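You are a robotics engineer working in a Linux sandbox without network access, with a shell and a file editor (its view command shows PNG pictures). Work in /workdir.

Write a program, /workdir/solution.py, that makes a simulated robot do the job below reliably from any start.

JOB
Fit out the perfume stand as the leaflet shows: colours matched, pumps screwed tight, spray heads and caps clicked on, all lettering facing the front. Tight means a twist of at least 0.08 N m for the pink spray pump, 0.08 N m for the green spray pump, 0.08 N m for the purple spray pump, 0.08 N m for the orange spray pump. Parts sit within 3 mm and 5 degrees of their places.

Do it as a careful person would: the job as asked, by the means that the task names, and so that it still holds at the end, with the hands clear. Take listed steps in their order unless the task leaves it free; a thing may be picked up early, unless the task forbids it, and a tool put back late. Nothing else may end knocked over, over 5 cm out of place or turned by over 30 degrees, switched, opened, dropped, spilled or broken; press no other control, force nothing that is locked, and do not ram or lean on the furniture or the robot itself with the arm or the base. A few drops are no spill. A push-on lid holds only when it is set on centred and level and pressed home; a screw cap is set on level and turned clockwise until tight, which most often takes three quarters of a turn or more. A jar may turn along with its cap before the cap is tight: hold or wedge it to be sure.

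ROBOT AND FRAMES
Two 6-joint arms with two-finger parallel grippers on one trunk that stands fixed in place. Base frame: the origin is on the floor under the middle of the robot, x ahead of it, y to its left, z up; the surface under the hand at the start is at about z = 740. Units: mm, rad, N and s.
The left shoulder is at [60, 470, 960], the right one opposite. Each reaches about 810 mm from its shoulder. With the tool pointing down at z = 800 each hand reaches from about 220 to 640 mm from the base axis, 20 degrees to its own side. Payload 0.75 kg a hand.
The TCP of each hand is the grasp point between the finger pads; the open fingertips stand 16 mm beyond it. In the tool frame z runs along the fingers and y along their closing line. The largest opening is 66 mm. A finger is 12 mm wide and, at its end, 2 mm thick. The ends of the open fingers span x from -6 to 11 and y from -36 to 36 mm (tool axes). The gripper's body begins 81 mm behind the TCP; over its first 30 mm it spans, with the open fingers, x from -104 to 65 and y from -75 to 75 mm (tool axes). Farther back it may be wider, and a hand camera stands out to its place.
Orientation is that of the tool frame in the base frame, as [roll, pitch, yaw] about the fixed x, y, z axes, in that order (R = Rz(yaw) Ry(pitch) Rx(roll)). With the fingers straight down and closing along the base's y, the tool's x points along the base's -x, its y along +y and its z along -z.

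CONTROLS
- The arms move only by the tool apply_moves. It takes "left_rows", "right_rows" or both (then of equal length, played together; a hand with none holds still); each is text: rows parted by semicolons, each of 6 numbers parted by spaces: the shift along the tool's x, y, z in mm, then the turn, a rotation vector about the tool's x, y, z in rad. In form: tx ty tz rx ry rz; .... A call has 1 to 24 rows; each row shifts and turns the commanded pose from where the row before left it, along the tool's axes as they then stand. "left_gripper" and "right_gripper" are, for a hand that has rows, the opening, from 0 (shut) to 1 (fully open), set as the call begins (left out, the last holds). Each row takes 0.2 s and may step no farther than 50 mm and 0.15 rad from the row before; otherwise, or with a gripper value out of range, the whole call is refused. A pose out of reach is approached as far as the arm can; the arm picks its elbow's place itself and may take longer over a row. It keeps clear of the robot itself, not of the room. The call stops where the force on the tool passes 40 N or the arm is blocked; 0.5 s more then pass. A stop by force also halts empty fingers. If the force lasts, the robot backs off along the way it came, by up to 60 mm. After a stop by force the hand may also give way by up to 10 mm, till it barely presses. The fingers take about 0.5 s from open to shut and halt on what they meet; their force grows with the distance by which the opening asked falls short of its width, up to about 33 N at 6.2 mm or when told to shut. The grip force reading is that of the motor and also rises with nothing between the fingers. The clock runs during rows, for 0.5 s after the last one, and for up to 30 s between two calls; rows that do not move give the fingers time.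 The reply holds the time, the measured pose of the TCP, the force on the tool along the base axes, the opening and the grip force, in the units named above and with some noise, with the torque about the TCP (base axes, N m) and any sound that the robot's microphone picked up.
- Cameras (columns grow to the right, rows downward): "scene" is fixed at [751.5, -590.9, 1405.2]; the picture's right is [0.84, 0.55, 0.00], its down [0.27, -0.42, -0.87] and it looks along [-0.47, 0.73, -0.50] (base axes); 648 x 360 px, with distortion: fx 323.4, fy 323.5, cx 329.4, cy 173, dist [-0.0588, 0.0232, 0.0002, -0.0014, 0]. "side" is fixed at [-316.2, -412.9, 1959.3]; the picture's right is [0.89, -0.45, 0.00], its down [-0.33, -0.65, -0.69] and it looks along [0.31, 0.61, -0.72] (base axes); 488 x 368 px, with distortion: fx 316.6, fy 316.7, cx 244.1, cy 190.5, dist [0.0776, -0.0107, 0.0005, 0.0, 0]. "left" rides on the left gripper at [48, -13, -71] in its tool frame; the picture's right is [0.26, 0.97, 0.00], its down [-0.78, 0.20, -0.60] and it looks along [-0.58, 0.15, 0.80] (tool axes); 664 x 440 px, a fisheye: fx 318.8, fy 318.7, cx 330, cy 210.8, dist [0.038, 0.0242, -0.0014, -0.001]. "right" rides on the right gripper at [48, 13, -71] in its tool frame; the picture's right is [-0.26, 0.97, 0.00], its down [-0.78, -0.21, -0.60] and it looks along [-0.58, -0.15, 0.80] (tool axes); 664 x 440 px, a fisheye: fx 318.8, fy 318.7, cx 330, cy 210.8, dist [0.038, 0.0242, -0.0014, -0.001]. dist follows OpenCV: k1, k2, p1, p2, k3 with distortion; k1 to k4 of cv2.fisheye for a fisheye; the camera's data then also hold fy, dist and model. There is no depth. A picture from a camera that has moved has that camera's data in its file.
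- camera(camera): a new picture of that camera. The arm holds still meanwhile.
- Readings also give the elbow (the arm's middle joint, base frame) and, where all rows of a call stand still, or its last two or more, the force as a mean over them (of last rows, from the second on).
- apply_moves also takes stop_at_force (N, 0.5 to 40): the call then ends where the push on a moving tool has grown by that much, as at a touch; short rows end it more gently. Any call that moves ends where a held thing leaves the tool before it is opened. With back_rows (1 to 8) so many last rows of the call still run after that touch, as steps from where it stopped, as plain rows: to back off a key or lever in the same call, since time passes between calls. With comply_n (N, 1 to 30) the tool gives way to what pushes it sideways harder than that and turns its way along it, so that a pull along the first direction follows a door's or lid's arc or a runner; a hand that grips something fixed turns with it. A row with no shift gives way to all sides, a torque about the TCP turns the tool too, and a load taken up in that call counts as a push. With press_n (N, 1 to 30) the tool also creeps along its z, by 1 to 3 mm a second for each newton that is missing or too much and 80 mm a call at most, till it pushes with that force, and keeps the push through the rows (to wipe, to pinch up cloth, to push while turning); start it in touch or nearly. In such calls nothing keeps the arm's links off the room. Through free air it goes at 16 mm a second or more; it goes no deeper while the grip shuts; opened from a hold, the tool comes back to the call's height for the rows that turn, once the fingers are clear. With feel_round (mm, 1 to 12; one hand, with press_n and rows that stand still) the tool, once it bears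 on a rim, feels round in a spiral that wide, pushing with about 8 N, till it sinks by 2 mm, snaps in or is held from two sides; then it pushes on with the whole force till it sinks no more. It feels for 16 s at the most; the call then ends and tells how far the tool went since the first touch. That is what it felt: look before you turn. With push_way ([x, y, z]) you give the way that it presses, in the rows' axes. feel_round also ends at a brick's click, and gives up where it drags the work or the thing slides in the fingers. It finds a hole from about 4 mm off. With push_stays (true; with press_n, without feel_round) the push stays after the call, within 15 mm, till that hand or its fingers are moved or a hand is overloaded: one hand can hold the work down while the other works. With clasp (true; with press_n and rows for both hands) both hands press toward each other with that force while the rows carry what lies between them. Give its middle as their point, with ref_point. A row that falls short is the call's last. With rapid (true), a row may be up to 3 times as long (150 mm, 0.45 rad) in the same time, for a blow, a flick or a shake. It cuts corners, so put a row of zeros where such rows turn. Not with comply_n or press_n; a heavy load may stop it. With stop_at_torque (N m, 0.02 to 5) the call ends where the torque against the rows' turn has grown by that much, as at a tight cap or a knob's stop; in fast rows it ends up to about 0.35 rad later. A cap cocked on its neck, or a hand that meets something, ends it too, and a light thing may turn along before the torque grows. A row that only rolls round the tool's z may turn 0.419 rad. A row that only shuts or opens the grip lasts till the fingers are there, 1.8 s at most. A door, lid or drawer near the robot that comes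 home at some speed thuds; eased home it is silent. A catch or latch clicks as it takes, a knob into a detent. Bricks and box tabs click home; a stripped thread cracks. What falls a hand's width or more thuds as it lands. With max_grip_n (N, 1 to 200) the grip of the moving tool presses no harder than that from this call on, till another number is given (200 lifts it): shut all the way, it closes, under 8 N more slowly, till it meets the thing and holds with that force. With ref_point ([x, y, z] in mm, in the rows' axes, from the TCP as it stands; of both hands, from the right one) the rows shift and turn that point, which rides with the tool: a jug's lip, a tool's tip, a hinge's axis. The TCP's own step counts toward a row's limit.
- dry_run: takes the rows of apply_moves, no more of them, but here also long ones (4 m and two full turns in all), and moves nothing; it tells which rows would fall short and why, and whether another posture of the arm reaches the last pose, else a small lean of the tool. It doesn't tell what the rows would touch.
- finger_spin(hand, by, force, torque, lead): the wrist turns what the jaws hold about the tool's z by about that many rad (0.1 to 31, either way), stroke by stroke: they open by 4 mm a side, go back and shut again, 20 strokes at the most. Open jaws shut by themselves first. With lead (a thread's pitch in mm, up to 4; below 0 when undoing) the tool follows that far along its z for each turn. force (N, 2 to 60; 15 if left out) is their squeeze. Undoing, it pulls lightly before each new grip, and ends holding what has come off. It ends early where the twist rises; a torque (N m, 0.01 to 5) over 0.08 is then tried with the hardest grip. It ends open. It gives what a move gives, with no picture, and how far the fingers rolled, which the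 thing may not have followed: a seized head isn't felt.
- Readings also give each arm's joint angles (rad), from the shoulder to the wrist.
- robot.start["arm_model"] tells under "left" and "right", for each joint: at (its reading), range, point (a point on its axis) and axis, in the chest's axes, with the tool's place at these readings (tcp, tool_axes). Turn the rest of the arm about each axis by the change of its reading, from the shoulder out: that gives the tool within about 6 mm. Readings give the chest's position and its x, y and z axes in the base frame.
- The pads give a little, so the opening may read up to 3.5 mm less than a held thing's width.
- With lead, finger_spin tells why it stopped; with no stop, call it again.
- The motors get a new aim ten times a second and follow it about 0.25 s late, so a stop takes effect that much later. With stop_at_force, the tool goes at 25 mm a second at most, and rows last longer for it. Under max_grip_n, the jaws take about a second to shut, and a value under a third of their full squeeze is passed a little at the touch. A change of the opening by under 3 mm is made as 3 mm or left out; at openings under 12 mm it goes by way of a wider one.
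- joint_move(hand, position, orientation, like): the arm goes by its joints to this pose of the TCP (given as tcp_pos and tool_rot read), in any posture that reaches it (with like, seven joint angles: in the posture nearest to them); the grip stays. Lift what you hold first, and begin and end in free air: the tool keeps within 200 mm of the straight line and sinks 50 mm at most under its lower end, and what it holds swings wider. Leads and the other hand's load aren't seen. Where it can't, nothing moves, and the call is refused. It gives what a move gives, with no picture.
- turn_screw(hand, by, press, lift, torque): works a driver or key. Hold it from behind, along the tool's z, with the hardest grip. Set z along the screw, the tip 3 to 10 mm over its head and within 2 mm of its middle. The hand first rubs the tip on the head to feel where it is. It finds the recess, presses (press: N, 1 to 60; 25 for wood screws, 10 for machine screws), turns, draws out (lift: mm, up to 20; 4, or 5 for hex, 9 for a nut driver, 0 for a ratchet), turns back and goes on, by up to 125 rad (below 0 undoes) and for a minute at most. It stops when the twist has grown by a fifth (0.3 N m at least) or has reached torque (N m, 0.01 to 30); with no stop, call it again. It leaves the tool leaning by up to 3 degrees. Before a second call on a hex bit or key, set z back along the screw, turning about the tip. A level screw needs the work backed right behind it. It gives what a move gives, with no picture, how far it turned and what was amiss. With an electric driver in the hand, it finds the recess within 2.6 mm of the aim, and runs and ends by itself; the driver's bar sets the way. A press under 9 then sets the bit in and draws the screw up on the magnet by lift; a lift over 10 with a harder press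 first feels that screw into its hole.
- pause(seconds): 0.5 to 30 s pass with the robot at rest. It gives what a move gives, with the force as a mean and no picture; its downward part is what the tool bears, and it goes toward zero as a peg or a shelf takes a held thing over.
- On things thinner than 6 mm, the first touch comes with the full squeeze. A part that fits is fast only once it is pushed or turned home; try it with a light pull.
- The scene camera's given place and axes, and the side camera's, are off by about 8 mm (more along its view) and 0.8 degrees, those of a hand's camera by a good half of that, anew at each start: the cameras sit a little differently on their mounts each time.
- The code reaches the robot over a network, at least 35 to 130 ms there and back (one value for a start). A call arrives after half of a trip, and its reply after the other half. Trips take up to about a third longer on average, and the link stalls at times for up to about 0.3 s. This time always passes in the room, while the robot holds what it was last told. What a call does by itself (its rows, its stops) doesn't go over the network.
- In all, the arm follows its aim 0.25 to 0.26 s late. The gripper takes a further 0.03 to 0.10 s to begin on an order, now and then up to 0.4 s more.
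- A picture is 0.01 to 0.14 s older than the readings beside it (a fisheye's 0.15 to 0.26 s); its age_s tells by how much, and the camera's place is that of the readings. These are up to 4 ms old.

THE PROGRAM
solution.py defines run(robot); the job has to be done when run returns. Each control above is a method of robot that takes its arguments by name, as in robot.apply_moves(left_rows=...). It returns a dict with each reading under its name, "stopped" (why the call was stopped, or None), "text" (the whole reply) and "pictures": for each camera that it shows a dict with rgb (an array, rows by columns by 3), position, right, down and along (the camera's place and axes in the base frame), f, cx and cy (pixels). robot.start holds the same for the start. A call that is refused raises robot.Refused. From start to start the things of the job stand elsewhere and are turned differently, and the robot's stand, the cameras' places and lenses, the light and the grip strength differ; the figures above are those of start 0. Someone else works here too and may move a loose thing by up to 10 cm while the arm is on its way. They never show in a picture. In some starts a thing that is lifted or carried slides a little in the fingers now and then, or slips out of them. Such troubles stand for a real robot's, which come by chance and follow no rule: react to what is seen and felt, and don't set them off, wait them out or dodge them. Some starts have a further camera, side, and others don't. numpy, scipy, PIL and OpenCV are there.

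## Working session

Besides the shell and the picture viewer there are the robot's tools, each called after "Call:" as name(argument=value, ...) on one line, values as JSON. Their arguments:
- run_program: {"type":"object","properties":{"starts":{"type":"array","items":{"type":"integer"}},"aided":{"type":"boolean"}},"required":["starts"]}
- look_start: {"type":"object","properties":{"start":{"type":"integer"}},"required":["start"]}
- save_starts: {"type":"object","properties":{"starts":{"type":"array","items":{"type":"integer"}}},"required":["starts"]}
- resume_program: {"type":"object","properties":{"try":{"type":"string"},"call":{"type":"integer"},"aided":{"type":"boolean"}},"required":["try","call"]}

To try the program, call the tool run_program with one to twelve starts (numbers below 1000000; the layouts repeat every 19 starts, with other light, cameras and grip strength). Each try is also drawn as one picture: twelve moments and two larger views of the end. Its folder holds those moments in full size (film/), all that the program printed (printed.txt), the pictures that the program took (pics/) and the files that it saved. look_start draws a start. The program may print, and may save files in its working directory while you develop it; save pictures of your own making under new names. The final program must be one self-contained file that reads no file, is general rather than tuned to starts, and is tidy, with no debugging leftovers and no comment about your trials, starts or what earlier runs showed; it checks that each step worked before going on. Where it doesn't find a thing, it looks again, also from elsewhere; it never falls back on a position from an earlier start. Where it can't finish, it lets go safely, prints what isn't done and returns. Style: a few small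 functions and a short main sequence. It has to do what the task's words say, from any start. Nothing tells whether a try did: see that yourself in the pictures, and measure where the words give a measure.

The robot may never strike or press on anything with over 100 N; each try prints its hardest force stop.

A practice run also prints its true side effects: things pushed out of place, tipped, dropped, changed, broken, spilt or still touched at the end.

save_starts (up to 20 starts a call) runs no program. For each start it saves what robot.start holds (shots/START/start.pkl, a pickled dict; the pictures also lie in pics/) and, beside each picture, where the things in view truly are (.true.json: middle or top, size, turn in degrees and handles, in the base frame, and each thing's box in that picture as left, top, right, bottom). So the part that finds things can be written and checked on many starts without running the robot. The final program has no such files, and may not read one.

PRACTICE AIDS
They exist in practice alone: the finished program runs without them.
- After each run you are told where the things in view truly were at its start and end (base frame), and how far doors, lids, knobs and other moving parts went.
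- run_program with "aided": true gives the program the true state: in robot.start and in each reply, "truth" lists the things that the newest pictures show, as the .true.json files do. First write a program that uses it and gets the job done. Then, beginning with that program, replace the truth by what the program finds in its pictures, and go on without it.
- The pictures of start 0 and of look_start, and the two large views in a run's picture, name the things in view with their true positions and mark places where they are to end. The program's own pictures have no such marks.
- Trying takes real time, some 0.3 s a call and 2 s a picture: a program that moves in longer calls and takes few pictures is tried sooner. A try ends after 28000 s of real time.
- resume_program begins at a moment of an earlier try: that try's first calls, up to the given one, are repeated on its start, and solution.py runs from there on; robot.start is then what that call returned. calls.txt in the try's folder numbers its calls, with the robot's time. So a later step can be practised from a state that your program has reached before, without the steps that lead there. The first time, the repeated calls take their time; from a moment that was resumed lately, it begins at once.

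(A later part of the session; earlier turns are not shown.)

```bash
cd /workdir && cat src/c_view.py src/d_stand.py src/e_parts.py
```

```text
# ---------------------------------------------------------------- pictures

TABLE, STAND_TOP = 740.0, 770.0
FINGER = np.array([[(x, y, z) for x in xs for y in ys] for xs, ys, z in (
    ((-1.2, 8.5), (-0.2, 2), 15.8), ((-22, 20.5), (5.7, 26.5), -42), ((-26, 29), (6.5, 32), -50),
    ((-26, 30), (7, 35), -62), ((-20, 26), (8, 38), -81))])


def fingers(opening):
    """The corners of both fingers' cross sections, from the tip back, in the tool frame."""
    return (FINGER + opening / 2 * Y) * np.array([[1, 1, 1], [1, -1, 1]])[:, None, None]


def sample(image, pixels):
    flat = pixels.reshape(-1, pixels.shape[-2], 2).astype(np.float32)
    out = cv2.remap(image, flat[..., 0], flat[..., 1], cv2.INTER_LINEAR)
    return out.reshape(pixels.shape[:-1] + image.shape[2:])


class View:
    """A picture from a hand's camera."""

    def __init__(self, arm, picture=None):
        picture = picture or arm.robot.camera(camera=arm.side)['pictures'][arm.side]
        self.arm, self.joints, self.opening = arm, arm.joints, arm.opening
        self.focal, self.centre = np.array([picture['f'], picture['fy']]), np.array([picture['cx'], picture['cy']])
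        self.bend = np.r_[picture['dist'][::-1], 1]
        self.image = cv2.GaussianBlur(picture['rgb'].astype(np.float32), (0, 0), 0.7)
        self.place()

    def place(self):
        """Works out where the camera was and which pixels the fingers leave free."""
        self.eye = self.arm.tool(self.joints) @ self.arm.mount()
        free = np.zeros(self.image.shape[:2], np.uint8)
        free[3:-3, 3:-3] = 1
        for finger in carry(inv(self.arm.mount()), fingers(self.opening)):
            for a, b in zip(finger, finger[1:]):
                sections = [self.lens(a + share * (b - a)) for share in np.linspace(0, 1, 5)]
                for pair in zip(sections, sections[1:]):
                    cv2.fillConvexPoly(free, cv2.convexHull(np.vstack(pair).round().astype(np.int32)), 0)
        self.free = cv2.erode(free, np.ones((5, 5))).astype(np.float32)

    def paint(self, mask, solids, value, grow=0):
        """Draws convex solids into a mask."""
        for corners in solids:
            seen = carry(inv(self.eye), corners)
            if (seen[:, 2] > 0.2 * norm(seen, axis=1)).all():
                hull = cv2.convexHull((self.lens(seen) * 8).round().astype(np.int32))
                cv2.fillConvexPoly(mask, hull, value, shift=3)
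                if grow:
                    cv2.polylines(mask, [hull], True, value, 2 * grow, shift=3)
        return mask

    def past(self, solids):
        """This view without the pixels that the solids cover."""
        view = copy.copy(self)
        view.free = self.paint(self.free.copy(), solids, 0, 3)
        return view

    def lens(self, points, zoom=None):
        off = np.hypot(points[..., 0], points[..., 1]) + 1e-9
        angle = np.minimum(np.arctan2(off, points[..., 2]), 1.6)
        scale = angle * np.polyval(self.bend, angle ** 2) / off * (1 + (self.arm.errors[15] if zoom is None else zoom))
        return points[..., :2] * scale[..., None] * self.focal + self.centre

    def project(self, points):
        return self.lens(carry(inv(self.eye), points))

    def ray(self, pixels):
        flat = (np.asarray(pixels, float) - self.centre) / self.focal / (1 + self.arm.errors[15])
        angle = size = norm(flat, axis=-1, keepdims=True) + 1e-9
        for _ in range(8):
            angle = size / np.polyval(self.bend, angle ** 2)
        return np.concatenate([flat / size * np.sin(angle), np.cos(angle)], -1) @ self.eye[:3, :3].T

    def from_above(self, grid):
        """The picture and its free pixels at a grid of points."""
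        pixels = self.project(grid)
        return sample(self.image, pixels), sample(self.free, pixels) > 0.99


def level_grid(xs, ys, z):
    return np.stack(np.meshgrid(xs, ys, [z], indexing='ij'), -1)[:, :, 0]


def least_squares(residuals, sigma, scale, rounds=3, start=None):
    """Robust Gauss-Newton fit of values expected near zero. Gives the values and their covariance."""
    x = np.zeros(len(sigma)) if start is None else start / sigma
    for _ in range(rounds):
        miss = residuals(x * sigma)
        slope = np.array([residuals((x + 1e-4 * e) * sigma) - miss for e in np.eye(len(x))]) / 1e-4
        change = np.zeros(len(x))
        for _ in range(4):
            weighted = slope / (1 + ((miss + change @ slope) / scale) ** 2)
            normal = weighted @ slope.T + np.eye(len(x))
            change = -np.linalg.solve(normal, weighted @ miss + x)
        x = x + change
    return x * sigma, inv(normal) * np.outer(sigma, sigma)


class Edges:
    """Where a picture shows the edges on which given points of a model should lie."""

    def __init__(self, view, pose, points, tangents, strength, reach, free=None):
        pixels = view.project(carry(pose, points))
        along = unit(view.project(carry(pose, points + 0.05 * tangents)) - pixels)
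        self.view, self.points, self.normals = view, points, along[:, ::-1] * [-1, 1]
        offsets = np.arange(-reach - 2.5, reach + 2.6, 0.5)
        lines = pixels[:, None] + offsets[:, None] * self.normals[:, None]
        profile = sum(sample(view.image, lines + side * along[:, None]) for side in (-1.2, 0, 1.2)) / 3
        power, offsets = strength(profile), offsets[4:-4]
        peaks = np.where((power[:, 1:-1] >= power[:, 2:]) & (power[:, 1:-1] >= power[:, :-2]), power[:, 1:-1], 0)
        best = np.argmax(peaks * np.exp(-0.8 * (offsets[1:-1] / reach) ** 2), 1)
        a, b, c = (power[np.arange(len(best)), best + i] for i in range(3))
        self.offsets = offsets[best + 1] + 0.25 * np.clip((a - c) / (a - 2 * b + c - 1e-9), -1, 1)
        self.found = pixels + self.offsets[:, None] * self.normals
        self.free = sample(view.free if free is None else free, np.stack([pixels, self.found], 1)).min(1) > 0.99
        self.weights = np.clip((peaks[np.arange(len(best)), best] - 0.04) / 0.12, 0, 1) * self.free

    def misses(self, in_camera, zoom=None):
        return ((self.view.lens(carry(in_camera, self.points), zoom) - self.found) * self.normals).sum(1) * self.weights

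    def hits(self):
        return (abs(self.offsets) < 1) & (self.weights > 0.4)


def contrast(profile):
    """The step in brightness and in hue across each place of the profiles, relative to the brightness there."""
    inner, outer = profile[:, 2:-6], profile[:, 6:-2]
    step = (outer - inner) / ((outer + inner).mean(2, keepdims=True) / 2 + 15)
    return step.mean(2), norm(step - step.mean(2, keepdims=True), axis=2)


def any_edge(profile):
    bright, hue = contrast(profile)
    return np.hypot(0.7 * bright, 2 * hue)


def fit(match, pose, sigma, reaches, axes=None):
    """Moves a model onto its edges. Sigma holds the leeway: turns, then shifts, along the axes of a given pose."""
    axes = shift(*pose[:3, 3]) if axes is None else axes

    def moved(x):
        return axes @ frame(x[:3], x[3:]) @ inv(axes) @ pose

    x, sigma = np.zeros(6), np.array(sigma, float)
    for reach in reaches:
        edges = match(moved(x), reach)
        x, spread = least_squares(lambda x: np.concatenate([e.misses(inv(e.view.eye) @ moved(x)) for e in edges]),
                                  sigma, max(reach / 5, 0.5), 1, x)
    return moved(x), match(moved(x), 2), np.sqrt(np.diag(spread))


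# ---------------------------------------------------------------- the stand and the calibration on it

POCKETS = np.array([((i - 1.5) * 57, 11, 0) for i in range(4)])
SLOT = np.array([0, -29, 0])


def segments(corners, counts):
    """Points and tangents along a chain of corners."""
    corners = np.array(corners, float)
    lines = [(a + (b - a) * np.arange(1, n + 1)[:, None] / (n + 1), np.tile(unit(b - a), (n, 1)))
             for a, b, n in zip(corners, corners[1:], counts)]
    return np.concatenate(lines, 1)


def rectangle(centre, x, y, z, counts):
    return segments(centre + np.array([(-x, -y, z), (x, -y, z), (x, y, z), (-x, y, z), (-x, -y, z)]), counts * 2)


RIM = rectangle(0, 120, 42.5, 0, (40, 14))
HOLES = np.concatenate([rectangle(p, 16.5, 16.5, -1.1, (8, 8)) for p in POCKETS]
                       + [rectangle(SLOT, 60.4, 1.6, -0.6, (24, 1))], 1)


def hole_edge(profile):
    return np.maximum(contrast(profile)[0], 0)


def stand_edges(views):
    return lambda pose, reach: [Edges(view, pose, *lines, strength, reach) for view in views
                                for lines, strength in ((RIM, any_edge), (HOLES, hole_edge))]


def stand_guesses(view, centre, span, yaws):
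    """Likely poses of the stand, from its dark holes and its grey top in the picture seen from above."""
    xs, ys = (c + np.arange(-span - 135, span + 136, 3.0) for c in centre[:2])
    image, free = view.from_above(level_grid(xs, ys, STAND_TOP))
    free = free.astype(np.float32)
    light = np.log(image.mean(2) + 10)
    dark = (cv2.GaussianBlur(light * free, (0, 0), 6) / (cv2.GaussianBlur(free, (0, 0), 6) + 1e-3) - light)
    warm = (image[..., 0] - image[..., 2]) / (image.max(2) + 5)
    grey = np.median(warm[free > 0]) - 0.08 - warm if free.any() else warm
    guesses = []
    for yaw in yaws:
        x, y, _ = np.moveaxis(carry(frame(-yaw * Z), level_grid(*[np.arange(-135, 136, 3.0)] * 2, 0)), -1, 0)
        top = (abs(x) < 120) & (abs(y) < 42.5)
        holes = top & ((abs((x + 114) % 57 - 28.5) < 16.5) & (abs(y - 11) < 16.5) | (abs(x) < 60) & (abs(y + 29) < 3))
        pattern = np.where(holes, 1, top * -holes.sum() / (top & ~holes).sum())
        outline = np.where(top, 1, -2.0 * ((abs(x) < 130) & (abs(y) < 52)))
        score = sum(cv2.matchTemplate(np.clip(seen, -top_value, top_value) * free, wanted.astype(np.float32), cv2.TM_CCORR)
                    for seen, top_value, wanted in ((dark, 0.5, pattern), (2 * grey, 0.1, outline)))
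        i, j = np.unravel_index(score.argmax(), score.shape)
        guesses.append((score.max(), frame(yaw * Z, (xs[i + 45], ys[j + 45], STAND_TOP))))
    return [pose for _, pose in sorted(guesses, key=lambda guess: -guess[0])]


def spot_stand(view, near=None):
    """The stand as one picture shows it, with its edges, or None."""
    guesses = (stand_guesses(view, (400, 20), 260, rad(np.arange(0, 360, 6)))[:6] if near is None else
               stand_guesses(view, near[:3, 3], 45, yaw_of(near) + rad(np.arange(-9, 10, 3)))[:2])
    fits = [fit(stand_edges([view]), guess, [0.05] * 3 + [15] * 3, (8, 6, 4, 3, 2, 2)) for guess in guesses]
    pose, (rim, holes), _ = max(fits, key=lambda found: sum(edges.hits().sum() for edges in found[1]))
    if holes.hits().sum() > max(70, 0.6 * holes.free.sum()) and rim.hits().sum() > max(30, 0.5 * rim.free.sum()):
        return pose, (rim, holes)


def finger_edges(view):
    """The outline of the open fingers, which ties the camera to the tool."""
    outline = segments([(-23.1, 6.04, -45), (-1.16, -0.19, 15.75), (8.5, -0.19, 15.75)], (24, 3))
    outline = np.concatenate([outline, segments([(8.5, 1.99, 15.8), (15.1, 15.4, -16)], [16])], 1)
    points = np.vstack([(outline[0] + view.opening / 2 * Y) * (1, side, 1) for side in (1, -1)])
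    tangents = np.vstack([outline[1] * (side, 1, side) for side in (1, -1)])
    tool, everywhere = view.arm.tool(view.joints), np.ones_like(view.free)
    first = Edges(view, tool, points, tangents, any_edge, 2, everywhere)
    shifts = np.array(list(itertools.product(np.arange(-9, 9.1), np.arange(-9, 9.1), np.arange(-16, 16.1, 2))))
    pixels = view.lens(carry(inv(view.arm.mount()), points) + shifts[:, None])
    light = np.log(cv2.GaussianBlur(view.image.mean(2), (0, 0), 1.5) + 10)
    score = abs(sample(light, pixels + 2.5 * first.normals) - sample(light, pixels - 2.5 * first.normals)).clip(0, 0.5).sum(1)
    guess = shift(*view.eye[:3, :3] @ shifts[score.argmax()]) @ tool
    return fit(lambda pose, reach: [Edges(view, pose, points, tangents, any_edge, reach, everywhere)],
               guess, [0.008] * 3 + [3] * 3, (5, 4, 3, 2))[1][0]


ERROR_SIZES = np.r_[rad([1, 1, 1, 2.5, 2.5, 2.5]), 1, 1, 4, 6, 6, 8, rad([0.6] * 3), 0.006]


def calibrate(arms, stand, stand_marks, finger_marks):
    """Finds the arms' errors and the stand's pose that explain all the edges. Gives that pose."""
    def placed(x):
        return frame((yaw_of(stand) + x[-1]) * Z, (*stand[:2, 3] + x[-3:-1], STAND_TOP))

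    def misses(x):
        errors = dict(zip(arms, x[:-3].reshape(len(arms), -1)))
        out = []
        for edges in stand_marks + finger_marks:
            arm = edges.view.arm
            thing = inv(arm.tool(edges.view.joints, errors[arm])) @ placed(x) if edges in stand_marks else np.eye(4)
            out.append(edges.misses(inv(arm.mount(errors[arm])) @ thing, errors[arm][15]))
        return np.concatenate(out) / 2

    sigma = np.r_[np.tile(ERROR_SIZES, len(arms)), 50, 50, 0.3]
    x = np.r_[np.concatenate([arm.errors for arm in arms]), 0, 0, 0]
    for scale in (20, 3, 0.4):
        x = least_squares(misses, sigma, scale, 2, x)[0]
    for arm, errors in zip(arms, x[:-3].reshape(len(arms), -1)):
        arm.errors = errors
    return placed(x)


# ---------------------------------------------------------------- the parts and how they look

COLOURS = ('pink', 'green', 'purple', 'orange')
RING = np.column_stack([f(np.arange(32) * np.pi / 16) for f in (np.cos, np.sin, np.zeros_like)])


def drum(radius, low, high, bevel=0.0):
    return np.vstack([r * RING + z * Z for r, z in ((radius - bevel, low), (radius, low + bevel),
                                                    (radius, high - bevel), (radius - bevel, high))])


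def block(x, y, low, high, bevel=0.0):
    half, signs = np.array([x, y, (high - low) / 2]), np.array(list(itertools.product((-1, 1), repeat=3)))
    return np.vstack([signs * (half - bevel * (1 - axis)) for axis in np.eye(3)]) + (low + high) / 2 * Z


# Convex pieces of each kind of part, and whether they are painted. The front is towards -y.
PIECES = {
    'bottle': [(block(15.9, 15.9, 0, 58.2, 1.3), True), (drum(7.5, 58.2, 70, 0.8), False)],
    'pump': [(drum(12.3, 0, 2), True), (drum(9.6, 2, 14.8, 0.7), True), (drum(5, 14.8, 17.8), True),
             (drum(1.9, 17.8, 27, 0.3), False), (drum(3.2, -11, 0), False), (drum(1.5, -48, -11), False)],
    'head': [(drum(6.2, 0, 14.2, 0.5), True)],
    'cap': [(drum(13.1, 0, 39.4, 1.0), True)],
    'plate': [(block(60, 1.5, 0, 22), True)],
}


def outlines(view, pose, pieces, spacing=3.0):
    """Points and tangents on each piece's outline that no other piece hides, and the outlines in pixels."""
    eye = carry(inv(pose), view.eye[:3, 3])
    chains, polygons = [], []
    for corners, _ in pieces:
        ahead = unit(corners.mean(0) - eye)
        across = unit(np.cross(ahead, (0.6, 0.7, 0.1)))
        flat = (corners - eye) @ np.array([across, np.cross(ahead, across)]).T / ((corners - eye) @ ahead)[:, None]
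        hull = cv2.convexHull((flat * 320).astype(np.float32), clockwise=True, returnPoints=False)[:, 0]
        loop = np.r_[hull, hull[0]]
        length = np.r_[0, np.cumsum(norm(np.diff(flat[loop], axis=0), axis=1))] * 320
        at = np.linspace(0, length[-1], int(length[-1] / spacing) + 6, endpoint=False)
        side = np.searchsorted(length, at, 'right') - 1
        edges = corners[loop[side + 1]] - corners[loop[side]]
        points = corners[loop[side]] + edges * ((at - length[side]) / np.diff(length)[side])[:, None]
        chains.append((points, unit(edges)))
        polygons.append(view.project(carry(pose, points)).astype(np.float32))
    seen = []
    for i, (points, tangents) in enumerate(chains):
        keep = np.ones(len(points), bool)
        for j, (corners, painted) in enumerate(pieces):
            low, high = corners[:, 2].min(), corners[:, 2].max()
            behind = (eye[2] > high) if pieces[i][0][:, 2].mean() > high else (eye[2] < low)
            if j != i and not (behind and painted != pieces[i][1]):
                keep &= np.array([cv2.pointPolygonTest(polygons[j], tuple(map(float, p)), True) < -1.5 for p in polygons[i]])
        seen.append((points[keep], tangents[keep]))
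    return seen, polygons


TINTS = {'pink': (315, 365, 0.24), 'green': (85, 170, 0.24), 'purple': (245, 298, 0.24), 'orange': (5, 30, 0.5),
         'gold': (32, 56, 0.52), 'wood': (27, 60, 0.13)}
LABEL = {name: i for i, name in enumerate([*TINTS, 'grey', 'glare', 'hidden'])}


def labels_of(colours, white):
    """Sorts pixels by hue and saturation."""
    hue, saturation, value = np.moveaxis(cv2.cvtColor((colours / white).astype(np.float32), cv2.COLOR_RGB2HSV), -1, 0)
    labels = np.full(hue.shape, LABEL['grey'], np.uint8)
    labels[colours.min(-1) > 215] = LABEL['glare']
    for name, (low, high, least) in reversed(TINTS.items()):
        labels[((hue - low) % 360 < high - low) & (saturation > least) & (saturation * value > 7)] = LABEL[name]
    return labels


def white_of(views, stand):
    """The colour that the grey top of the stand has in these pictures."""
    grid = carry(stand, level_grid(np.arange(-115, 115, 3), np.r_[-38, -35, -22, -18, -14, -10, 34, 38], 0))
    colours = np.vstack([image[free] for image, free in (view.from_above(grid) for view in views)])
    return np.median(colours / colours.mean(1, keepdims=True), 0)


def paint_edge(view, colour, painted):
    def strength(profile):
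        labels = labels_of(profile, view.arm.white)
        own, other = labels == LABEL[colour], (labels < LABEL['wood']) & (labels != LABEL[colour])
        inside, outside = own[:, :-8] | own[:, 2:-6], own[:, 8:]
        gate = np.where(outside, 0.1, np.where(inside, 1, 0.3)) if painted else np.where(own[:, :-8], 0.1, 0.6)
        return np.minimum(any_edge(profile), 0.25 + 0.2 * any_edge(profile)) * gate * ~other[:, :-8]
    return strength


def part_edges(views, colour, pieces):
    return lambda pose, reach: [Edges(view, pose, points, tangents, paint_edge(view, colour, painted), reach)
                                for view in views
                                for (points, tangents), (_, painted) in zip(outlines(view, pose, pieces)[0], pieces)
                                if len(points)]


class Part:
    """A loose part. Its pose is None until it has been seen."""

    def __init__(self, kind, colour):
        self.kind, self.colour, self.name = kind, colour, '%s %s' % (colour, kind)
        self.pieces, self.pose, self.fitted = PIECES[kind], None, False
        self.corners = np.vstack([corners for corners, _ in self.pieces])

    def solids(self):
        return [] if self.pose is None else [carry(self.pose, corners) for corners, _ in self.pieces]

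    def middle(self):
        return carry(self.pose, self.pieces[0][0].mean(0))
```

```bash
cd /workdir && cat src/g_plan.py src/h_bench.py
```

```text
# ---------------------------------------------------------------- room to move, and the choice of grasps

CELL, MAP_CORNER, MAP_SIZE = 2.0, np.array([-100, -900]), (550, 900)
BASE_PLATE = block(140, 800, TABLE, 833) + 38 * X
PAD = 0.0
BODY = np.array([(x, y, z) for z, xs, ys in (
    (-81, np.linspace(-104, 65, 9), np.linspace(-75, 75, 8)), (-111, (-104, 65), np.linspace(-75, 75, 8)),
    (-150, (-60, 0, 60), (-60, 0, 60)), (-200, (-50, 0, 50), (-50, 0, 50)), (-60, (30, 50, 70), (-30, 0, 30)))
    for x in xs for y in ys])

# Where each kind is held: height on the part, depth beyond the tool point, width, spare room a side, force.
Hold = collections.namedtuple('Hold', 'height depth width spare force')
HOLDS = {'bottle': Hold(46, 5, 32, 6, 25), 'pump': Hold(10.5, 10, 19.2, 6, 25), 'head': Hold(8.5, 10, 12.4, 5, 25),
         'cap': Hold(26, 5, 26, 4, 20), 'plate': Hold(17, 10.5, 3, 4, 25)}


def cells(points):
    return (np.asarray(points)[..., :2] - MAP_CORNER) / CELL


def finger_points(opening):
    """Points all over both fingers, in the tool frame."""
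    corners = fingers(opening)
    shares = np.array([0, 0.08, 0.17, 0.3, 0.45, 0.65, 0.85])[:, None, None, None]
    sections = np.concatenate([corners[:, 0] + shares * (corners[:, 1] - corners[:, 0]), corners[:, 1:].swapaxes(0, 1)])
    weights = np.array([[(1 - a) * (1 - b), (1 - a) * b, a * (1 - b), a * b] for a in np.linspace(0, 1, 4) for b in (0, 0.5, 1)])
    return (weights @ sections).reshape(-1, 3)


class Room:
    """Height maps of the things on the table, widened by margins."""

    def __init__(self, floor, solids):
        heights = floor.copy()
        for corners in sorted(solids, key=lambda corners: corners[:, 2].max()):
            hull = cv2.convexHull((cells(corners)[:, ::-1] * 8).round().astype(np.int32))
            cv2.fillConvexPoly(heights, hull, float(corners[:, 2].max()), shift=3)
        heights = np.maximum(heights, floor)
        self.tight, self.easy, self.wide = (cv2.dilate(heights, cv2.getStructuringElement(cv2.MORPH_ELLIPSE, (n, n)))
                                            for n in (3, 7, 15))

    @staticmethod
    def gap(heights, poses, points):
        """For each pose, how far its points stay above a height map."""
        spots = points @ poses[..., :3, :3].swapaxes(-1, -2) + poses[..., None, :3, 3]
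        i, j = np.moveaxis(np.clip(cells(spots) + 0.5, 0, np.subtract(MAP_SIZE, 1)).astype(int), -1, 0)
        return (spots[..., 2] - heights[i, j]).min(-1)

    def headroom(self, poses, opening, load=None):
        """How far the hand and its load could sink and still travel safely."""
        points = np.vstack([finger_points(opening)[::2], BODY] + ([] if load is None else [load]))
        return self.gap(self.wide, poses, points) - 15


def route(arm, goal, room, opening, load=None):
    """A joint path to a pose that keeps clear of everything, by rising and pulling in if need be."""
    ends = np.array([arm.tool(), goal])
    inward = unit((arm.shoulder - ends[:, :3, 3]) * [1, 1, 0])
    least = min(room.headroom(ends, opening, load).min(), 0) - 1
    for rise, pull in ((0, 0), (25, 0), (25, 25), (60, 25), (60, 70), (110, 50), (110, 120), (160, 100), (160, 200)):
        turns = ends.copy()
        turns[:, :3, 3] += rise * Z + pull * inward
        stops = np.vstack([arm.joints, arm.solve(turns), arm.solve(goal)])
        if within_limits(stops[1:], -0.08).all():
            path = joint_path(stops)
            steps = np.vstack([np.linspace(a, b, 3)[1:] for a, b in zip([arm.joints, *path], path)])
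            if room.headroom(np.array([arm.tool(q) for q in steps]), opening, load).min() >= least:
                return path
    raise NoWay('the %s hand finds no free way' % arm.side)


def grasps_of(kind):
    """Tool poses in the part's frame: from above and leaning about the closing line."""
    hold = HOLDS[kind]
    spins = np.arange(0, 360, {'bottle': 90, 'plate': 180}.get(kind, 15))
    leans = np.r_[0, np.outer([5, 10, 15, 20, 30, 40, 50, 60, 75, 90, 105], [1, -1]).ravel()]
    return np.array([frame(rad(spin) * Z, hold.height * Z) @ frame(rad(180 + lean) * Y) @ shift(-PAD, 0, -hold.depth)
                     for spin in spins for lean in leans])


def hand_costs(arms, tools, room, opening, load_depth=0.0):
    """For each arm and tool pose, how awkward it is to come down to it. Infinite where that cannot be done."""
    costs = np.full((len(arms), len(tools)), np.inf)
    usable = np.flatnonzero((abs(tools[:, 2, 1]) < 0.14) & (tools[:, 2, 2] < -0.35))
    usable = usable[np.any([arm.reaches(tools[usable], 0.03) for arm in arms], 0)]
    if not len(usable):
        return costs
    tools, tips = tools[usable], finger_points(opening)
    free = (room.gap(room.tight, tools, tips) > 0.5) & (room.gap(room.wide, tools, BODY) > 4)
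    cost = 3 * np.arccos(-tools[:, 2, 2].clip(-1, 1)) + 4 * abs(tools[:, 2, 1]) + 1.5 * (room.gap(room.easy, tools, tips) < 0.5)
    hovers = tools.copy()
    hovers[:, 2, 3] += np.maximum(load_depth - room.headroom(tools, opening), 55)
    for row, arm in zip(costs, arms):
        joints = np.array([arm.solve(tools), arm.solve(hovers)])
        margins = np.minimum(joints - LOWEST, HIGHEST - joints).min(0)
        strain = (np.clip(1 - margins / 0.35, 0, 1) ** 2).sum(1) + 0.1 * abs(joints[0, :, 5])
        row[usable] = np.where(free & (margins > 0.03).all(1), cost + 2 * strain, np.inf)
    return costs


def first_leg(costs, start, goals, rests):
    """The hand and grasp (as an index) and the pose to carry a part to: a goal, else a rest on the way to one."""
    poses, table = [pose for pose, _ in goals], np.array([costs(pose) + extra for pose, extra in goals])
    here, rest_table, best = costs(start), None, (np.inf, None, None)
    for _ in range(4):
        i, grasp = np.unravel_index(np.argmin(table + here), table.shape)
        if table[i, grasp] + here[grasp] < best[0]:
            best = table[i, grasp] + here[grasp], grasp, poses[i]
        if best[0] < 9 or not rests:
            break
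        rest_table = np.array([costs(pose) for pose in rests]) if rest_table is None else rest_table
        poses, table = rests, rest_table + (rest_table + table.min(0)).min(1, keepdims=True) + 4
    if best[1] is None:
        raise Trouble('no hand can take it there')
    return best[1:]


# ---------------------------------------------------------------- the bench: moving about and looking

def down(heading=0.0, pitch=0.0, roll=0.0, at=(0, 0, 0)):
    """A pose with the fingers down and the camera looking along the heading."""
    return frame(heading * Z, at) @ frame(-pitch * Y) @ frame(roll * X) @ frame(np.pi * Y)


def gaze(point, distance, heading, pitch, roll=0.0):
    """A tool pose from which the camera sees a point clear of the fingers."""
    return down(heading, pitch, roll, point) @ shift(0.24 * distance - 48, 0, 71 - distance)


class Bench:
    """The arms and all that is known about the things on the table."""

    def __init__(self, robot):
        self.arms = [Arm(robot, side) for side in ('left', 'right')]
        self.parts = {(kind, colour): Part(kind, colour) for kind in ('bottle', 'pump', 'head', 'cap') for colour in COLOURS}
        self.parts['plate', 'gold'] = Part('plate', 'gold')
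        self.stand, self.fixtures, self.views = None, [BASE_PLATE], []
        self.floor = np.full(MAP_SIZE, TABLE + 100, np.float32)
        self.out, self.held, self.hold = set(self.arms), None, None

    def solids(self, *without):
        return [solid for part in self.parts.values() if part not in without for solid in part.solids()]

    def room(self, *without):
        stand = [] if self.stand is None else [carry(self.stand, block(120, 42.5, -30, 0))]
        return Room(self.floor, self.fixtures + stand + self.solids(self.held, *without))

    def load(self):
        return None if self.held is None else carry(self.hold, self.held.corners[::5])

    def park(self, arm):
        if arm in self.out:
            arm.follow(route(arm, down(at=(290, 500 * arm.sign, 1020)), self.room(), arm.opening, self.load()))
            self.out.remove(arm)

    def move(self, arm, goal, opening=None, rest=0):
        """Takes a hand to a pose, with the other one out of its way."""
        for other in self.out - {arm}:
            self.park(other)
        self.out.add(arm)
        path = route(arm, goal, self.room(), max(arm.opening, opening or 0), self.load())
        last = path[-2] if len(path) > 1 else arm.joints
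        path = [*path[:-1], (last + 3 * path[-1]) / 4, path[-1]]
        arm.follow(path, rest, **({} if opening is None else {arm.side + '_gripper': opening / OPEN}))

    def look(self, arm, poses):
        """A picture from the first of these poses that the hand can safely take, or None."""
        poses, room = np.array(poses), self.room()
        opening = OPEN if self.held is None else arm.opening
        for pose in poses[arm.reaches(poses, 0.04) & (room.headroom(poses, opening, self.load()) > 0)][:4]:
            try:
                self.move(arm, pose, OPEN if self.held is None else None, rest=2)
            except NoWay:
                continue
            return View(arm)

    def look_along(self, arm, tool):
        """Two pictures of the place that a tool pose aims at, from its left and its right."""
        views = [self.look(arm, [shift(z=up) @ tool @ shift(-ahead, side * aside, -back) for back in (55, 75, 100, 130, 170)
                                 for aside, ahead, up in ((28, 15, 0), (28, 0, 20), (10, 30, 10), (10, -10, 0), (0, 0, 40))])
                 for side in (1, -1)]
        return [view for view in views if view]


def circle_stand(bench, arm):
    """Pictures of the stand from many sides."""
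    centre = bench.stand[:3, 3]
    bearing = np.arctan2(*(centre - arm.shoulder)[1::-1])
    outward = np.array([np.sin(bearing), -np.cos(bearing), 0])
    for turn, pitch, roll, distance in ((0, 0, 0, 290), (60, 0, 0, 230), (100, 0, 20, 250), (45, 30, 0, 270),
                                        (0, 35, 0, 300), (-45, 25, 0, 260), (-100, 0, -20, 250), (-60, 0, 0, 230)):
        view = bench.look(arm, [frame(rad(lean) * outward, centre) @ gaze((0, 0, 0), distance + more, bearing + rad(turn), rad(pitch), rad(roll))
                                for more in (0, 30, 60) for lean in range(0, 40, 5)])
        if view:
            yield view


OVERVIEW = ((230, 400, 0, 0), (390, 390, 12, 10), (390, 220, 12, 0), (230, 230, 0, 0), (230, 60, 0, 0), (360, 50, 12, -15))


def overview(bench, arm, height=1000):
    """Pictures of this arm's half of the table."""
    views = [bench.look(arm, [down(rad(heading) * arm.sign, rad(pitch), 0, (x, y * arm.sign, height))])
             for x, y, pitch, heading in OVERVIEW]
    return [view for view in views if view]


def survey(bench):
    """Finds the stand and calibrates both arms on it."""
    for height in (1000, 1060):
        bench.views = [view for arm in bench.arms for view in overview(bench, arm, height)]
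        sightings = [found for found in map(spot_stand, bench.views) if found]
        if sightings:
            break
    else:
        raise Trouble('the stand is not to be seen')
    bench.stand, (rim, _) = max(sightings, key=lambda found: found[1][1].hits().sum())
    stand_marks = [edges for _, marks in sightings for edges in marks]
    finger_marks = [finger_edges(view) for view in bench.views]
    bench.stand = calibrate(bench.arms, bench.stand, stand_marks, finger_marks)
    for arm in bench.arms[::-1]:
        for view in circle_stand(bench, arm):
            bench.views.append(view)
            found = spot_stand(view, bench.stand) or spot_stand(view)
            stand_marks += found[1] if found else []
        bench.stand = calibrate(bench.arms, bench.stand, stand_marks, finger_marks)
    for view in bench.views:
        view.place()
    for arm in bench.arms:
        arm.white = white_of([view for view in bench.views if view.arm is arm], bench.stand)
```

```bash
cd /workdir && cat exp/common.py exp/aid.py exp/e5.py exp/e8.py dev.py fake.py env.sh; ls runs
```

```text
import pickle
np.set_printoptions(precision=2, suppress=True, linewidth=200)
DEV = {'views': [], 'log': []}
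_view_init = View.__init__
def _init(self, arm, picture=None):
    if picture is None:
        r = arm.robot.camera(camera=arm.side); picture = r['pictures'][arm.side]
        DEV['truth'] = {**DEV.get('truth', {}), **{t['name']: t for t in r.get('truth') or []}}
    _view_init(self, arm, picture)
    self.index = len(DEV['views'])
    DEV['views'].append(dict(side=arm.side, joints=arm.joints, opening=arm.opening, errors=arm.errors.copy(), tag=DEV.get('tag'), time=arm.reply['time'],
        truth=DEV.get('truth'), picture={**picture, 'rgb': cv2.imencode('.png', picture['rgb'])[1]}))
View.__init__ = _init
def dump(robot):
    DEV['start'] = {k: v for k, v in robot.start.items()}
    pickle.dump(DEV, open('dev.pkl', 'wb'))


HEIGHT = {'bottle': (0, 70), 'pump': (-48, 27), 'head': (0, 14), 'cap': (0, 39), 'plate': (0, 22)}
NAMES = {'bottle': '%s perfume bottle', 'pump': '%s spray pump', 'head': '%s spray head', 'cap': '%s perfume cap', 'plate': 'name plate%.0s'}
def aided_world(bench):
    th = DEV['truth']; tr = th['tester stand']
    G = DEV['G'] = bench.stand @ inv(frame(rad(tr['yaw']) * Z, (*tr['centre'][:2], 770)))
    for (k, c), part in bench.parts.items():
        t = th.get(NAMES[k] % c)
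        if t and t['tilt'] < 5: part.pose = G @ frame(rad(t['yaw']) * Z, t['centre']) @ shift(z=-sum(HEIGHT[k]) / 2)
    bench.floor[:] = 748
    p = [bench.parts['pump', c].pose for c in COLOURS]
    bench.fixtures.append(carry(frame(p[0][:3, :3], np.mean([x[:3, 3] for x in p], 0)), block(92, 16, -60, 0)))
    bench.fixtures.append(carry(bench.parts['plate', 'gold'].pose, block(62, 10, 0, 8)))
    x0 = bench.stand[0, 3] + 180
    for i in range(10): bench.fixtures.append(block(100, 210, 740, 740 + 30 * (i + 1)) + [x0 + 100 + 11 * i, bench.stand[1, 3], 0])

def say(arm, tag, goal=None):
    r = arm.reply; T = arm.tool(); s = arm.side
    extra = [l for l in r['text'].split('\n') if not l.startswith(('time', 'left', 'right', 'chest'))]
    DEV['log'].append(dict(tag=tag, tool=T, goal=goal, aim=arm.aim, joints=arm.joints, side=s, reply={k: v for k, v in r.items() if k not in ('pictures', 'truth')}))
    d = '' if goal is None else '%s %s' % (T[:3, 3] - goal[:3, 3], np.degrees(turn_of(T @ inv(goal))).round(1))
    open('trace.txt', 'a').write('%.0f %s %s F%s M%s o%.1f g%.0f %s %s\n' % (r['time'], tag, d, np.round(r[s + '_contact_force']), r[s + '_wrist_torque'][2], arm.opening, r[s + '_gripper_force'], r['stopped'] or '', ' '.join(extra)))
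def note(*a): open('trace.txt', 'a').write(' '.join(map(str, a)) + '\n')
def true_of(part):
    t = DEV['truth'].get(NAMES[part.kind] % part.colour); note('   TRUE', part.name, t and (t['centre'], t['yaw'], t['tilt'], t['foot_top_z']))


def measure(bench, part, views, pieces=None):
    pose, edges, sd = fit(part_edges(views, part.colour, pieces or part.pieces[:4]), part.pose, [1e-3, 1e-3, 0.05, 3, 3, 2], (12, 8, 5, 3, 2, 2))
    note('   measure', part.name, pose[:3, 3] - part.pose[:3, 3], sd[3:], [(int(e.hits().sum()), int(e.free.sum())) for e in edges])
    part.pose = pose

def carry_to(bench, part, goals):
    hold = HOLDS[part.kind]; grasps = grasps_of(part.kind); room = bench.room(part); opening = hold.width + 2 * hold.spare
    depth = {'pump': 58, 'bottle': 35, 'cap': 15}.get(part.kind, 5)
    index, goal = first_leg(lambda pose: hand_costs(bench.arms, pose @ grasps, room, opening, depth).ravel(), part.pose, goals, [])
    arm, grasp = bench.arms[index // len(grasps)], grasps[index % len(grasps)]
    note('PICK', part.name, arm.side, 'lean', np.degrees(np.arccos(-grasp[2, 2])).round())
    DEV['tag'] = 'pick ' + part.name
    views = bench.look_along(arm, part.pose @ grasp); true_of(part)
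    measure(bench, part, views, [(block(60, 1.5, 9, 22), True)] if part.kind == 'plate' else None)
    tool = part.pose @ grasp
    lift = max(20, -float(bench.room().headroom(tool, opening)))
    bench.move(arm, shift(z=lift) @ tool, opening)
    arm.descend(tool, hold.depth * Z, 0.4); say(arm, 'down', tool)
    arm.grip(0, 6, max_grip_n=hold.force); say(arm, 'shut', tool)
    off = inv(arm.tool()) @ part.pose @ grasp
    bench.held, bench.hold = part, frame(turn_of(off) * [1, 1, 0], off[:3, 3] * [1, 0, 1]) @ inv(grasp)
    lift = max(20, -float(bench.room().headroom(tool, arm.opening, bench.load())))
    arm.line(shift(z=lift) @ arm.tool(), 8); say(arm, 'lifted', shift(z=lift) @ tool)
    DEV['tag'] = 'place ' + part.name
    views = bench.look_along(arm, goal @ inv(bench.hold)); true_of(part)
    DEV['last'] = views
    for view in views:
        T = arm.tool(view.joints)
        pose, edges, sd = fit(part_edges([view], part.colour, part.pieces), T @ bench.hold, [0.02, 0.05, 0.02, 1, 0.4, 1.5], (10, 6, 4, 2, 2), T @ shift(PAD, 0, hold.depth))
        d = inv(T @ shift(PAD, 0, hold.depth)) @ pose @ inv(bench.hold) @ shift(PAD, 0, hold.depth)
        note('   in hand', d[:3, 3], np.degrees(turn_of(d)), sd[3:], [(int(e.hits().sum()), int(e.free.sum())) for e in edges])
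        DEV['views'][view.index]['hold'] = inv(T) @ pose
    bench.hold = inv(T) @ pose
    free = [v.past(bench.solids(part) + [carry(arm.tool(v.joints) @ bench.hold, c) for c, _ in part.pieces]) for v in views]
    stand, edges, sd = fit(stand_edges(free), bench.stand, [0.003, 0.003, 0.02, 3, 3, 2], (12, 8, 5, 3, 2, 2))
    note('   stand', stand[:3, 3] - bench.stand[:3, 3], np.degrees(turn_of(stand @ inv(bench.stand))), sd[3:], [(int(e.hits().sum()), int(e.free.sum())) for e in edges])
    goal = stand @ inv(bench.stand) @ goal
    return arm, goal, stand


def site(bench, arm, part, stand):
    views = [View.__new__(View) for _ in range(0)] or DEV['last']
    held = lambda v: [carry(arm.tool(v.joints) @ bench.hold, c) for c, _ in part.pieces]
    free = [v.past(held(v)) for v in views]
    B0 = stand @ shift(*POCKETS[COLOURS.index(part.colour)] - 20 * Z)
    pieces = [(block(15.9, 15.9, 20, 58.2, 1.3), True)] + {'pump': [(drum(7.5, 58.2, 70, .8), False)], 'head': [(drum(1.9, 78, 87.3, .3), False)], 'cap': []}[part.kind]
    P, ed, sd = fit(part_edges(free, part.colour, pieces), B0, [3e-3, 3e-3, .02, 1, 1, 1], (8, 6, 4, 3, 2, 2))
    note('   site', P[:3, 3] - B0[:3, 3], carry(P, 87 * Z) - carry(B0, 87 * Z), sd[3:], [(int(e.hits().sum()), int(e.free.sum())) for e in ed])
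    return P

def above(bench, arm, goal, start, tip):
    tool = goal @ inv(bench.hold)
    bench.move(arm, shift(z=start + 20) @ tool)
    arm.descend(shift(z=start) @ tool, carry(bench.hold, tip), 0.3); say(arm, 'above', tool)
    return shift(z=tool[2, 3] - arm.tool()[2, 3]) @ arm.tool()

def stages(arm, tool, steps):
    for height, force in steps:
        if height is None: height = arm.tool()[2, 3] - tool[2, 3] - 1
        arm.push(shift(z=height) @ tool, force); say(arm, 'push %.1f %s' % (height, force), tool)
        if 'snap' in arm.reply['text']: break

def release(bench, arm, part):
    part.pose = arm.tool() @ bench.hold
    arm.relax(); hold = HOLDS[part.kind]
    arm.grip(hold.width + 2 * hold.spare); say(arm, 'open'); bench.held = None
    arm.line(shift(z=45) @ arm.tool(), 10)
    DEV['tag'] = 'in ' + part.name; View(arm); true_of(part)

def strokes(bench, pump):
    best = None
    for arm in bench.arms:
        for lean in (0, 5, 10, 15):
            tools = np.array([shift(*pump.pose[:3, 3]) @ frame(-rad(a) * Z, 10.5 * Z) @ frame(rad(180 + lean) * Y) @ shift(z=-10) for a in range(0, 720, 15)])
            q = arm.solve(tools); ok = within_limits(q, 0.03) & arm.reaches(shift(z=35) @ tools, 0.0)
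            for i in range(24):
                n = 0
                while n < 23 and ok[i + n] and ok[i + n + 1] and abs(q[i + n + 1] - q[i + n]).max() < 0.7: n += 1
                if best is None or n - lean / 3 > best[0]: best = n - lean / 3, arm, tools[i:i + n + 1], lean
    return best[1:]

def screw(bench, pump, force, total):
    arm, tools, lean = strokes(bench, pump); note('SCREW', arm.side, lean, len(tools))
    bench.move(arm, shift(z=35) @ tools[0], 30); arm.descend(tools[0], 10 * Z, 0.4); say(arm, 'at pump', tools[0])
    turned = 0
    for f in force:
        arm.grip(0, 5, max_grip_n=f); say(arm, 'shut', tools[0])
        path = arm.solve(tools); path = path - path[0] + arm.joints
        for i in range(1, len(path), 5):
            arm.send(arm.lead(joint_path(np.vstack([arm.joints, path[i:i + 5]]))), 1); turned += 15 * len(path[i:i + 5])
            say(arm, 'turn %d lag %.1f' % (turned, 1000 * (arm.aim - arm.joints)[5]), tools[min(i + 4, len(path) - 1)])
            if turned % 150 < 75 : DEV['tag'] = 'spun'; View(arm); true_of(pump)
            if turned > total: break
        arm.relax(); arm.grip(30)
        if turned > total: break
        arm.follow(joint_path(np.vstack([arm.joints, arm.solve(tools[::-1])])[::3 if lean == 0 else 1].tolist() and np.vstack([arm.joints, arm.solve(tools[::-1])])))
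        arm.trim(tools[0], 10 * Z, 0.5); say(arm, 'back', tools[0])
    arm.line(shift(z=35) @ arm.tool(), 10); View(arm); true_of(pump)

def run(robot):
    bench = Bench(robot)
    DEV['truth'] = {t['name']: t for t in robot.start['truth']}
    try:
        DEV['tag'] = 'survey'
        survey(bench); aided_world(bench)
        DEV['errors'] = [a.errors for a in bench.arms]; DEV['stand'] = bench.stand
        left, right = bench.arms
        if abs(bench.stand[1, 3] + 43) < 15:
            DEV['tag'] = 'finger'
            for heading in (0, 90, 135):
                bench.move(right, down(rad(heading), rad(0), 0, (330, -20, 960)), 10); bench.out = set()
                left.follow(route(left, gaze((330, -20, 1000), 230, rad(-80), rad(50)), bench.room(), 66), 2)
                v = View(left); DEV['views'][v.index]['other'] = right.tool(); DEV['views'][v.index]['other_opening'] = right.opening
                bench.out = {left}; bench.park(left); bench.out = {right}
        colour = 'purple' if abs(wrap(yaw_of(bench.stand) + 1.57)) < 1.5 else 'green'
        pocket = POCKETS[COLOURS.index(colour)]
        bottle = bench.parts['bottle', colour]
        arm, goal, stand = carry_to(bench, bottle, [(bench.stand @ shift(*pocket - 20 * Z), 0)])
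        stages(arm, above(bench, arm, goal, 23, 0 * Z), [(14, 0), (0, 3)]); release(bench, arm, bottle)
        bottle.pose = bench.stand @ shift(*pocket - 20 * Z)
        spins = lambda pose: [(pose @ frame(rad(a) * Z), 0) for a in range(0, 360, 15)]
        pump = bench.parts['pump', colour]
        arm, goal, stand = carry_to(bench, pump, spins(bottle.pose @ shift(z=63)))
        goal[:3, 3] = carry(site(bench, arm, pump, stand), 63 * Z)
        stages(arm, above(bench, arm, goal, 59, -48 * Z), [(48, 0), (12, 0), (0, 2)]); release(bench, arm, pump)
        pump.pose = goal
        screw(bench, pump, (12, 20, 33, 33, 33, 33, 33, 33), 640)
        pump.pose = bottle.pose @ shift(z=60.3)
        head = bench.parts['head', colour]
        arm, goal, stand = carry_to(bench, head, spins(pump.pose @ shift(z=21)))
        goal[:3, 3] = carry(site(bench, arm, head, stand), 81.3 * Z)
        for dx, dy in ((0, 1.6), (1.0, 0), (0, 0)):
            tool = goal @ inv(bench.hold); g = shift(dx, dy) @ tool
            if dy: bench.move(arm, shift(z=28) @ g)
            arm.descend(shift(z=8) @ g, carry(bench.hold, 0 * Z), 0.3); say(arm, 'above', tool)
            g = shift(z=tool[2, 3] - arm.tool()[2, 3]) @ arm.tool()
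            stages(arm, g, [(4, 0), (2, 0), (None, 3)]); say(arm, '   rel', tool)
            if dx or dy: arm.relax(); arm.line(shift(z=22) @ g)
        DEV['tag'] = 'on stem'; View(arm); true_of(head)
        stages(arm, g, [(None, 6), (None, 9), (None, 12), (None, 15), (None, 18), (None, 22)]); release(bench, arm, head)
        bench.park(arm)
    finally:
        DEV.pop('last', 0); dump(robot)
def run(robot):
    bench=Bench(robot);bench.floor[:]=748;bench.fixtures=[BASE_PLATE]
    def go(tag,steps,**o):
        rows=';'.join('%.6f 0 0 0 %.7f 0'%(.1998*t,t/1000) for t in steps)
        r=robot.apply_moves(left_rows=rows,right_rows=rows,**o);DEV['log'].append((tag,rows,{k:v for k,v in r.items() if k not in('pictures','truth')}))
    try:
        for arm in bench.arms:
            arm.follow(route(arm,down(-np.arctan2(270,360)*arm.sign,.15,0,(420,200*arm.sign,950)),bench.room(),66));arm.relax()
        go('pre',[5,5])
        for tag,steps in (('1x3',[3]),('10x.3',[.3]*10),('3x1',[1]*3),('taper',[1.5,.8,.4,.2,.1]),('3+tiny',[3,.01]),('5x.6',[.6]*5),('1x1',[1]),('taper2',[6,3,1.5,.5]),('1x10',[10])):
            for i in range(12): go(tag,steps)
    finally: dump(robot)
import pickle,glob,json,os,sys,time
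from mont import mont
from truth import truth
exec(''.join(open(f).read() for f in sorted(glob.glob('/workdir/src/*.py'))))
np.set_printoptions(precision=2, suppress=True, linewidth=200)
class FakeRobot:
    def __init__(s,start): s.start=start
def startof(s): return pickle.load(open(f'/workdir/shots/{s}/start.pkl','rb'))
def draw(view,edges=(),s=1,gamma=1,mask=False):
    im=(255*(view.image[...,::-1]/255).clip(0,1)**gamma).astype('u1')
    im=cv2.resize(im,None,fx=s,fy=s,interpolation=cv2.INTER_CUBIC)
    if mask:
        c,_=cv2.findContours(cv2.resize(view.free,None,fx=s,fy=s).astype('u1'),cv2.RETR_LIST,cv2.CHAIN_APPROX_NONE);cv2.drawContours(im,c,-1,(255,255,0),1)
    for e in edges:
        if e.view is not view: continue
        for u,hit,fr in zip(e.found-e.offsets[:,None]*e.normals,e.hits(),e.free):
            cv2.circle(im,tuple(np.round((u+.5)*s-.5).astype(int)),1,(0,255,0) if hit else (0,0,255) if fr else (255,0,0),-1)
    return im
def load(run,errors=True):
    D=pickle.load(open(glob.glob(f'/workdir/runs/{run}/dev.pkl')[0],'rb'))
    arms={h:Arm(FakeRobot(D['start']),h) for h in ('left','right')};views=[]
    if errors and 'errors' in D:
        for a,e in zip(arms.values(),D['errors']): a.errors=e
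    for i,v in enumerate(D['views']):
        a=arms[v['side']];a.joints,a.opening=v['joints'],v['opening']
        w=View(a,{**v['picture'],'rgb':cv2.imdecode(v['picture']['rgb'],1)});w.tag=v['tag'];w.index=i;w.truth=v['truth'];views.append(w)
    return D,arms,views
def crop(v,p,mm=55,size=300,im=None,s=1):
    u=v.project(np.array(p,float));r=mm*320/norm(np.array(p)-v.eye[:3,3])
    up=v.project(np.array(p,float)+Z)-u;a=np.arctan2(up[0],-up[1]);k=size/2/r/s;u=(u+.5)*s-.5
    R=k*np.array([[np.cos(a),np.sin(a)],[-np.sin(a),np.cos(a)]])
    return cv2.warpAffine(v.image[...,::-1].clip(0,255).astype('u1') if im is None else im,np.c_[R,size/2-R@u],(size,size),flags=cv2.INTER_CUBIC)
HEIGHT={'bottle':(0,70),'pump':(-48,27),'head':(0,14),'cap':(0,39),'plate':(0,22)}
def true_pose(t):
    k=t['name'].split()[-1];lo,hi=HEIGHT[k]
    return frame(rad(t['yaw'])*Z,t['centre'])@shift(z=-(lo+hi)/2)
def prep(run):
    D,arms,views=load(run)
    for a in arms.values(): a.white=white_of([v for v in views if v.arm is a and v.tag=='survey'],D['stand'])
    return D,arms,views
# kinematic stand-in for the robot, for offline checks of the motion code
from dev import *
class Sim:
    def __init__(s,st):
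        s.start=st;s.pose={h:read_pose(st,h) for h in('left','right')};s.op={h:66. for h in s.pose};s.calls=0;s.rows=0
    def reply(s):
        r={'stopped':None,'time':0,'text':''}
        for h,P in s.pose.items(): r[h+'_tcp_pos']=P[:3,3];r[h+'_tool_rot']=Rotation.from_matrix(P[:3,:3]).as_euler('xyz');r[h+'_opening']=s.op[h]
        return r
    def apply_moves(s,**k):
        s.calls+=1
        for h in s.pose:
            if h+'_rows' in k:
                for row in k[h+'_rows'].split(';'):
                    v=np.array(row.split(),float);assert norm(v[:3])<=50 and norm(v[3:])<=.15;s.pose[h]=s.pose[h]@frame(v[3:],v[:3]);s.rows+=1
                if h+'_gripper' in k: s.op[h]=k[h+'_gripper']*66
        return s.reply()
    def camera(s,camera): return {'pictures':s.start['pictures']}
if __name__=='__main__':
    FRICTION[:]=0
    for n in range(19):
        r=Sim(startof(n));b=Bench(r);tr=truth(n)['tester stand'];t=time.time()
        vs=[len(overview(b,a)) for a in b.arms];b.stand=frame(rad(tr['yaw'])*Z,(*tr['centre'][:2],770))
        print(n,vs,[len(list(circle_stand(b,a))) for a in b.arms[::-1]],r.calls,r.rows,round(time.time()-t,1),[read_pose(r.start,h)[:3,3].round() for h in r.pose])
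export OMP_NUM_THREADS=1 OPENBLAS_NUM_THREADS=1
002_start0
003_start0
004_start3
004_start4
005_start4
006_start4
007_start4
008_start4
008_start7
009_start10
009_start11
009_start15
009_start18
009_start2
009_start9
010_start19
010_start21
010_start22
010_start24
010_start28
010_start29
010_start30
010_start33
010_start35
010_start37
011_start0
011_start12
012_start0
012_start1
012_start12
012_start4
013_start0
013_start4
013_start7
014_start1
014_start5
015_start1
015_start5
016_start1
016_start5
```

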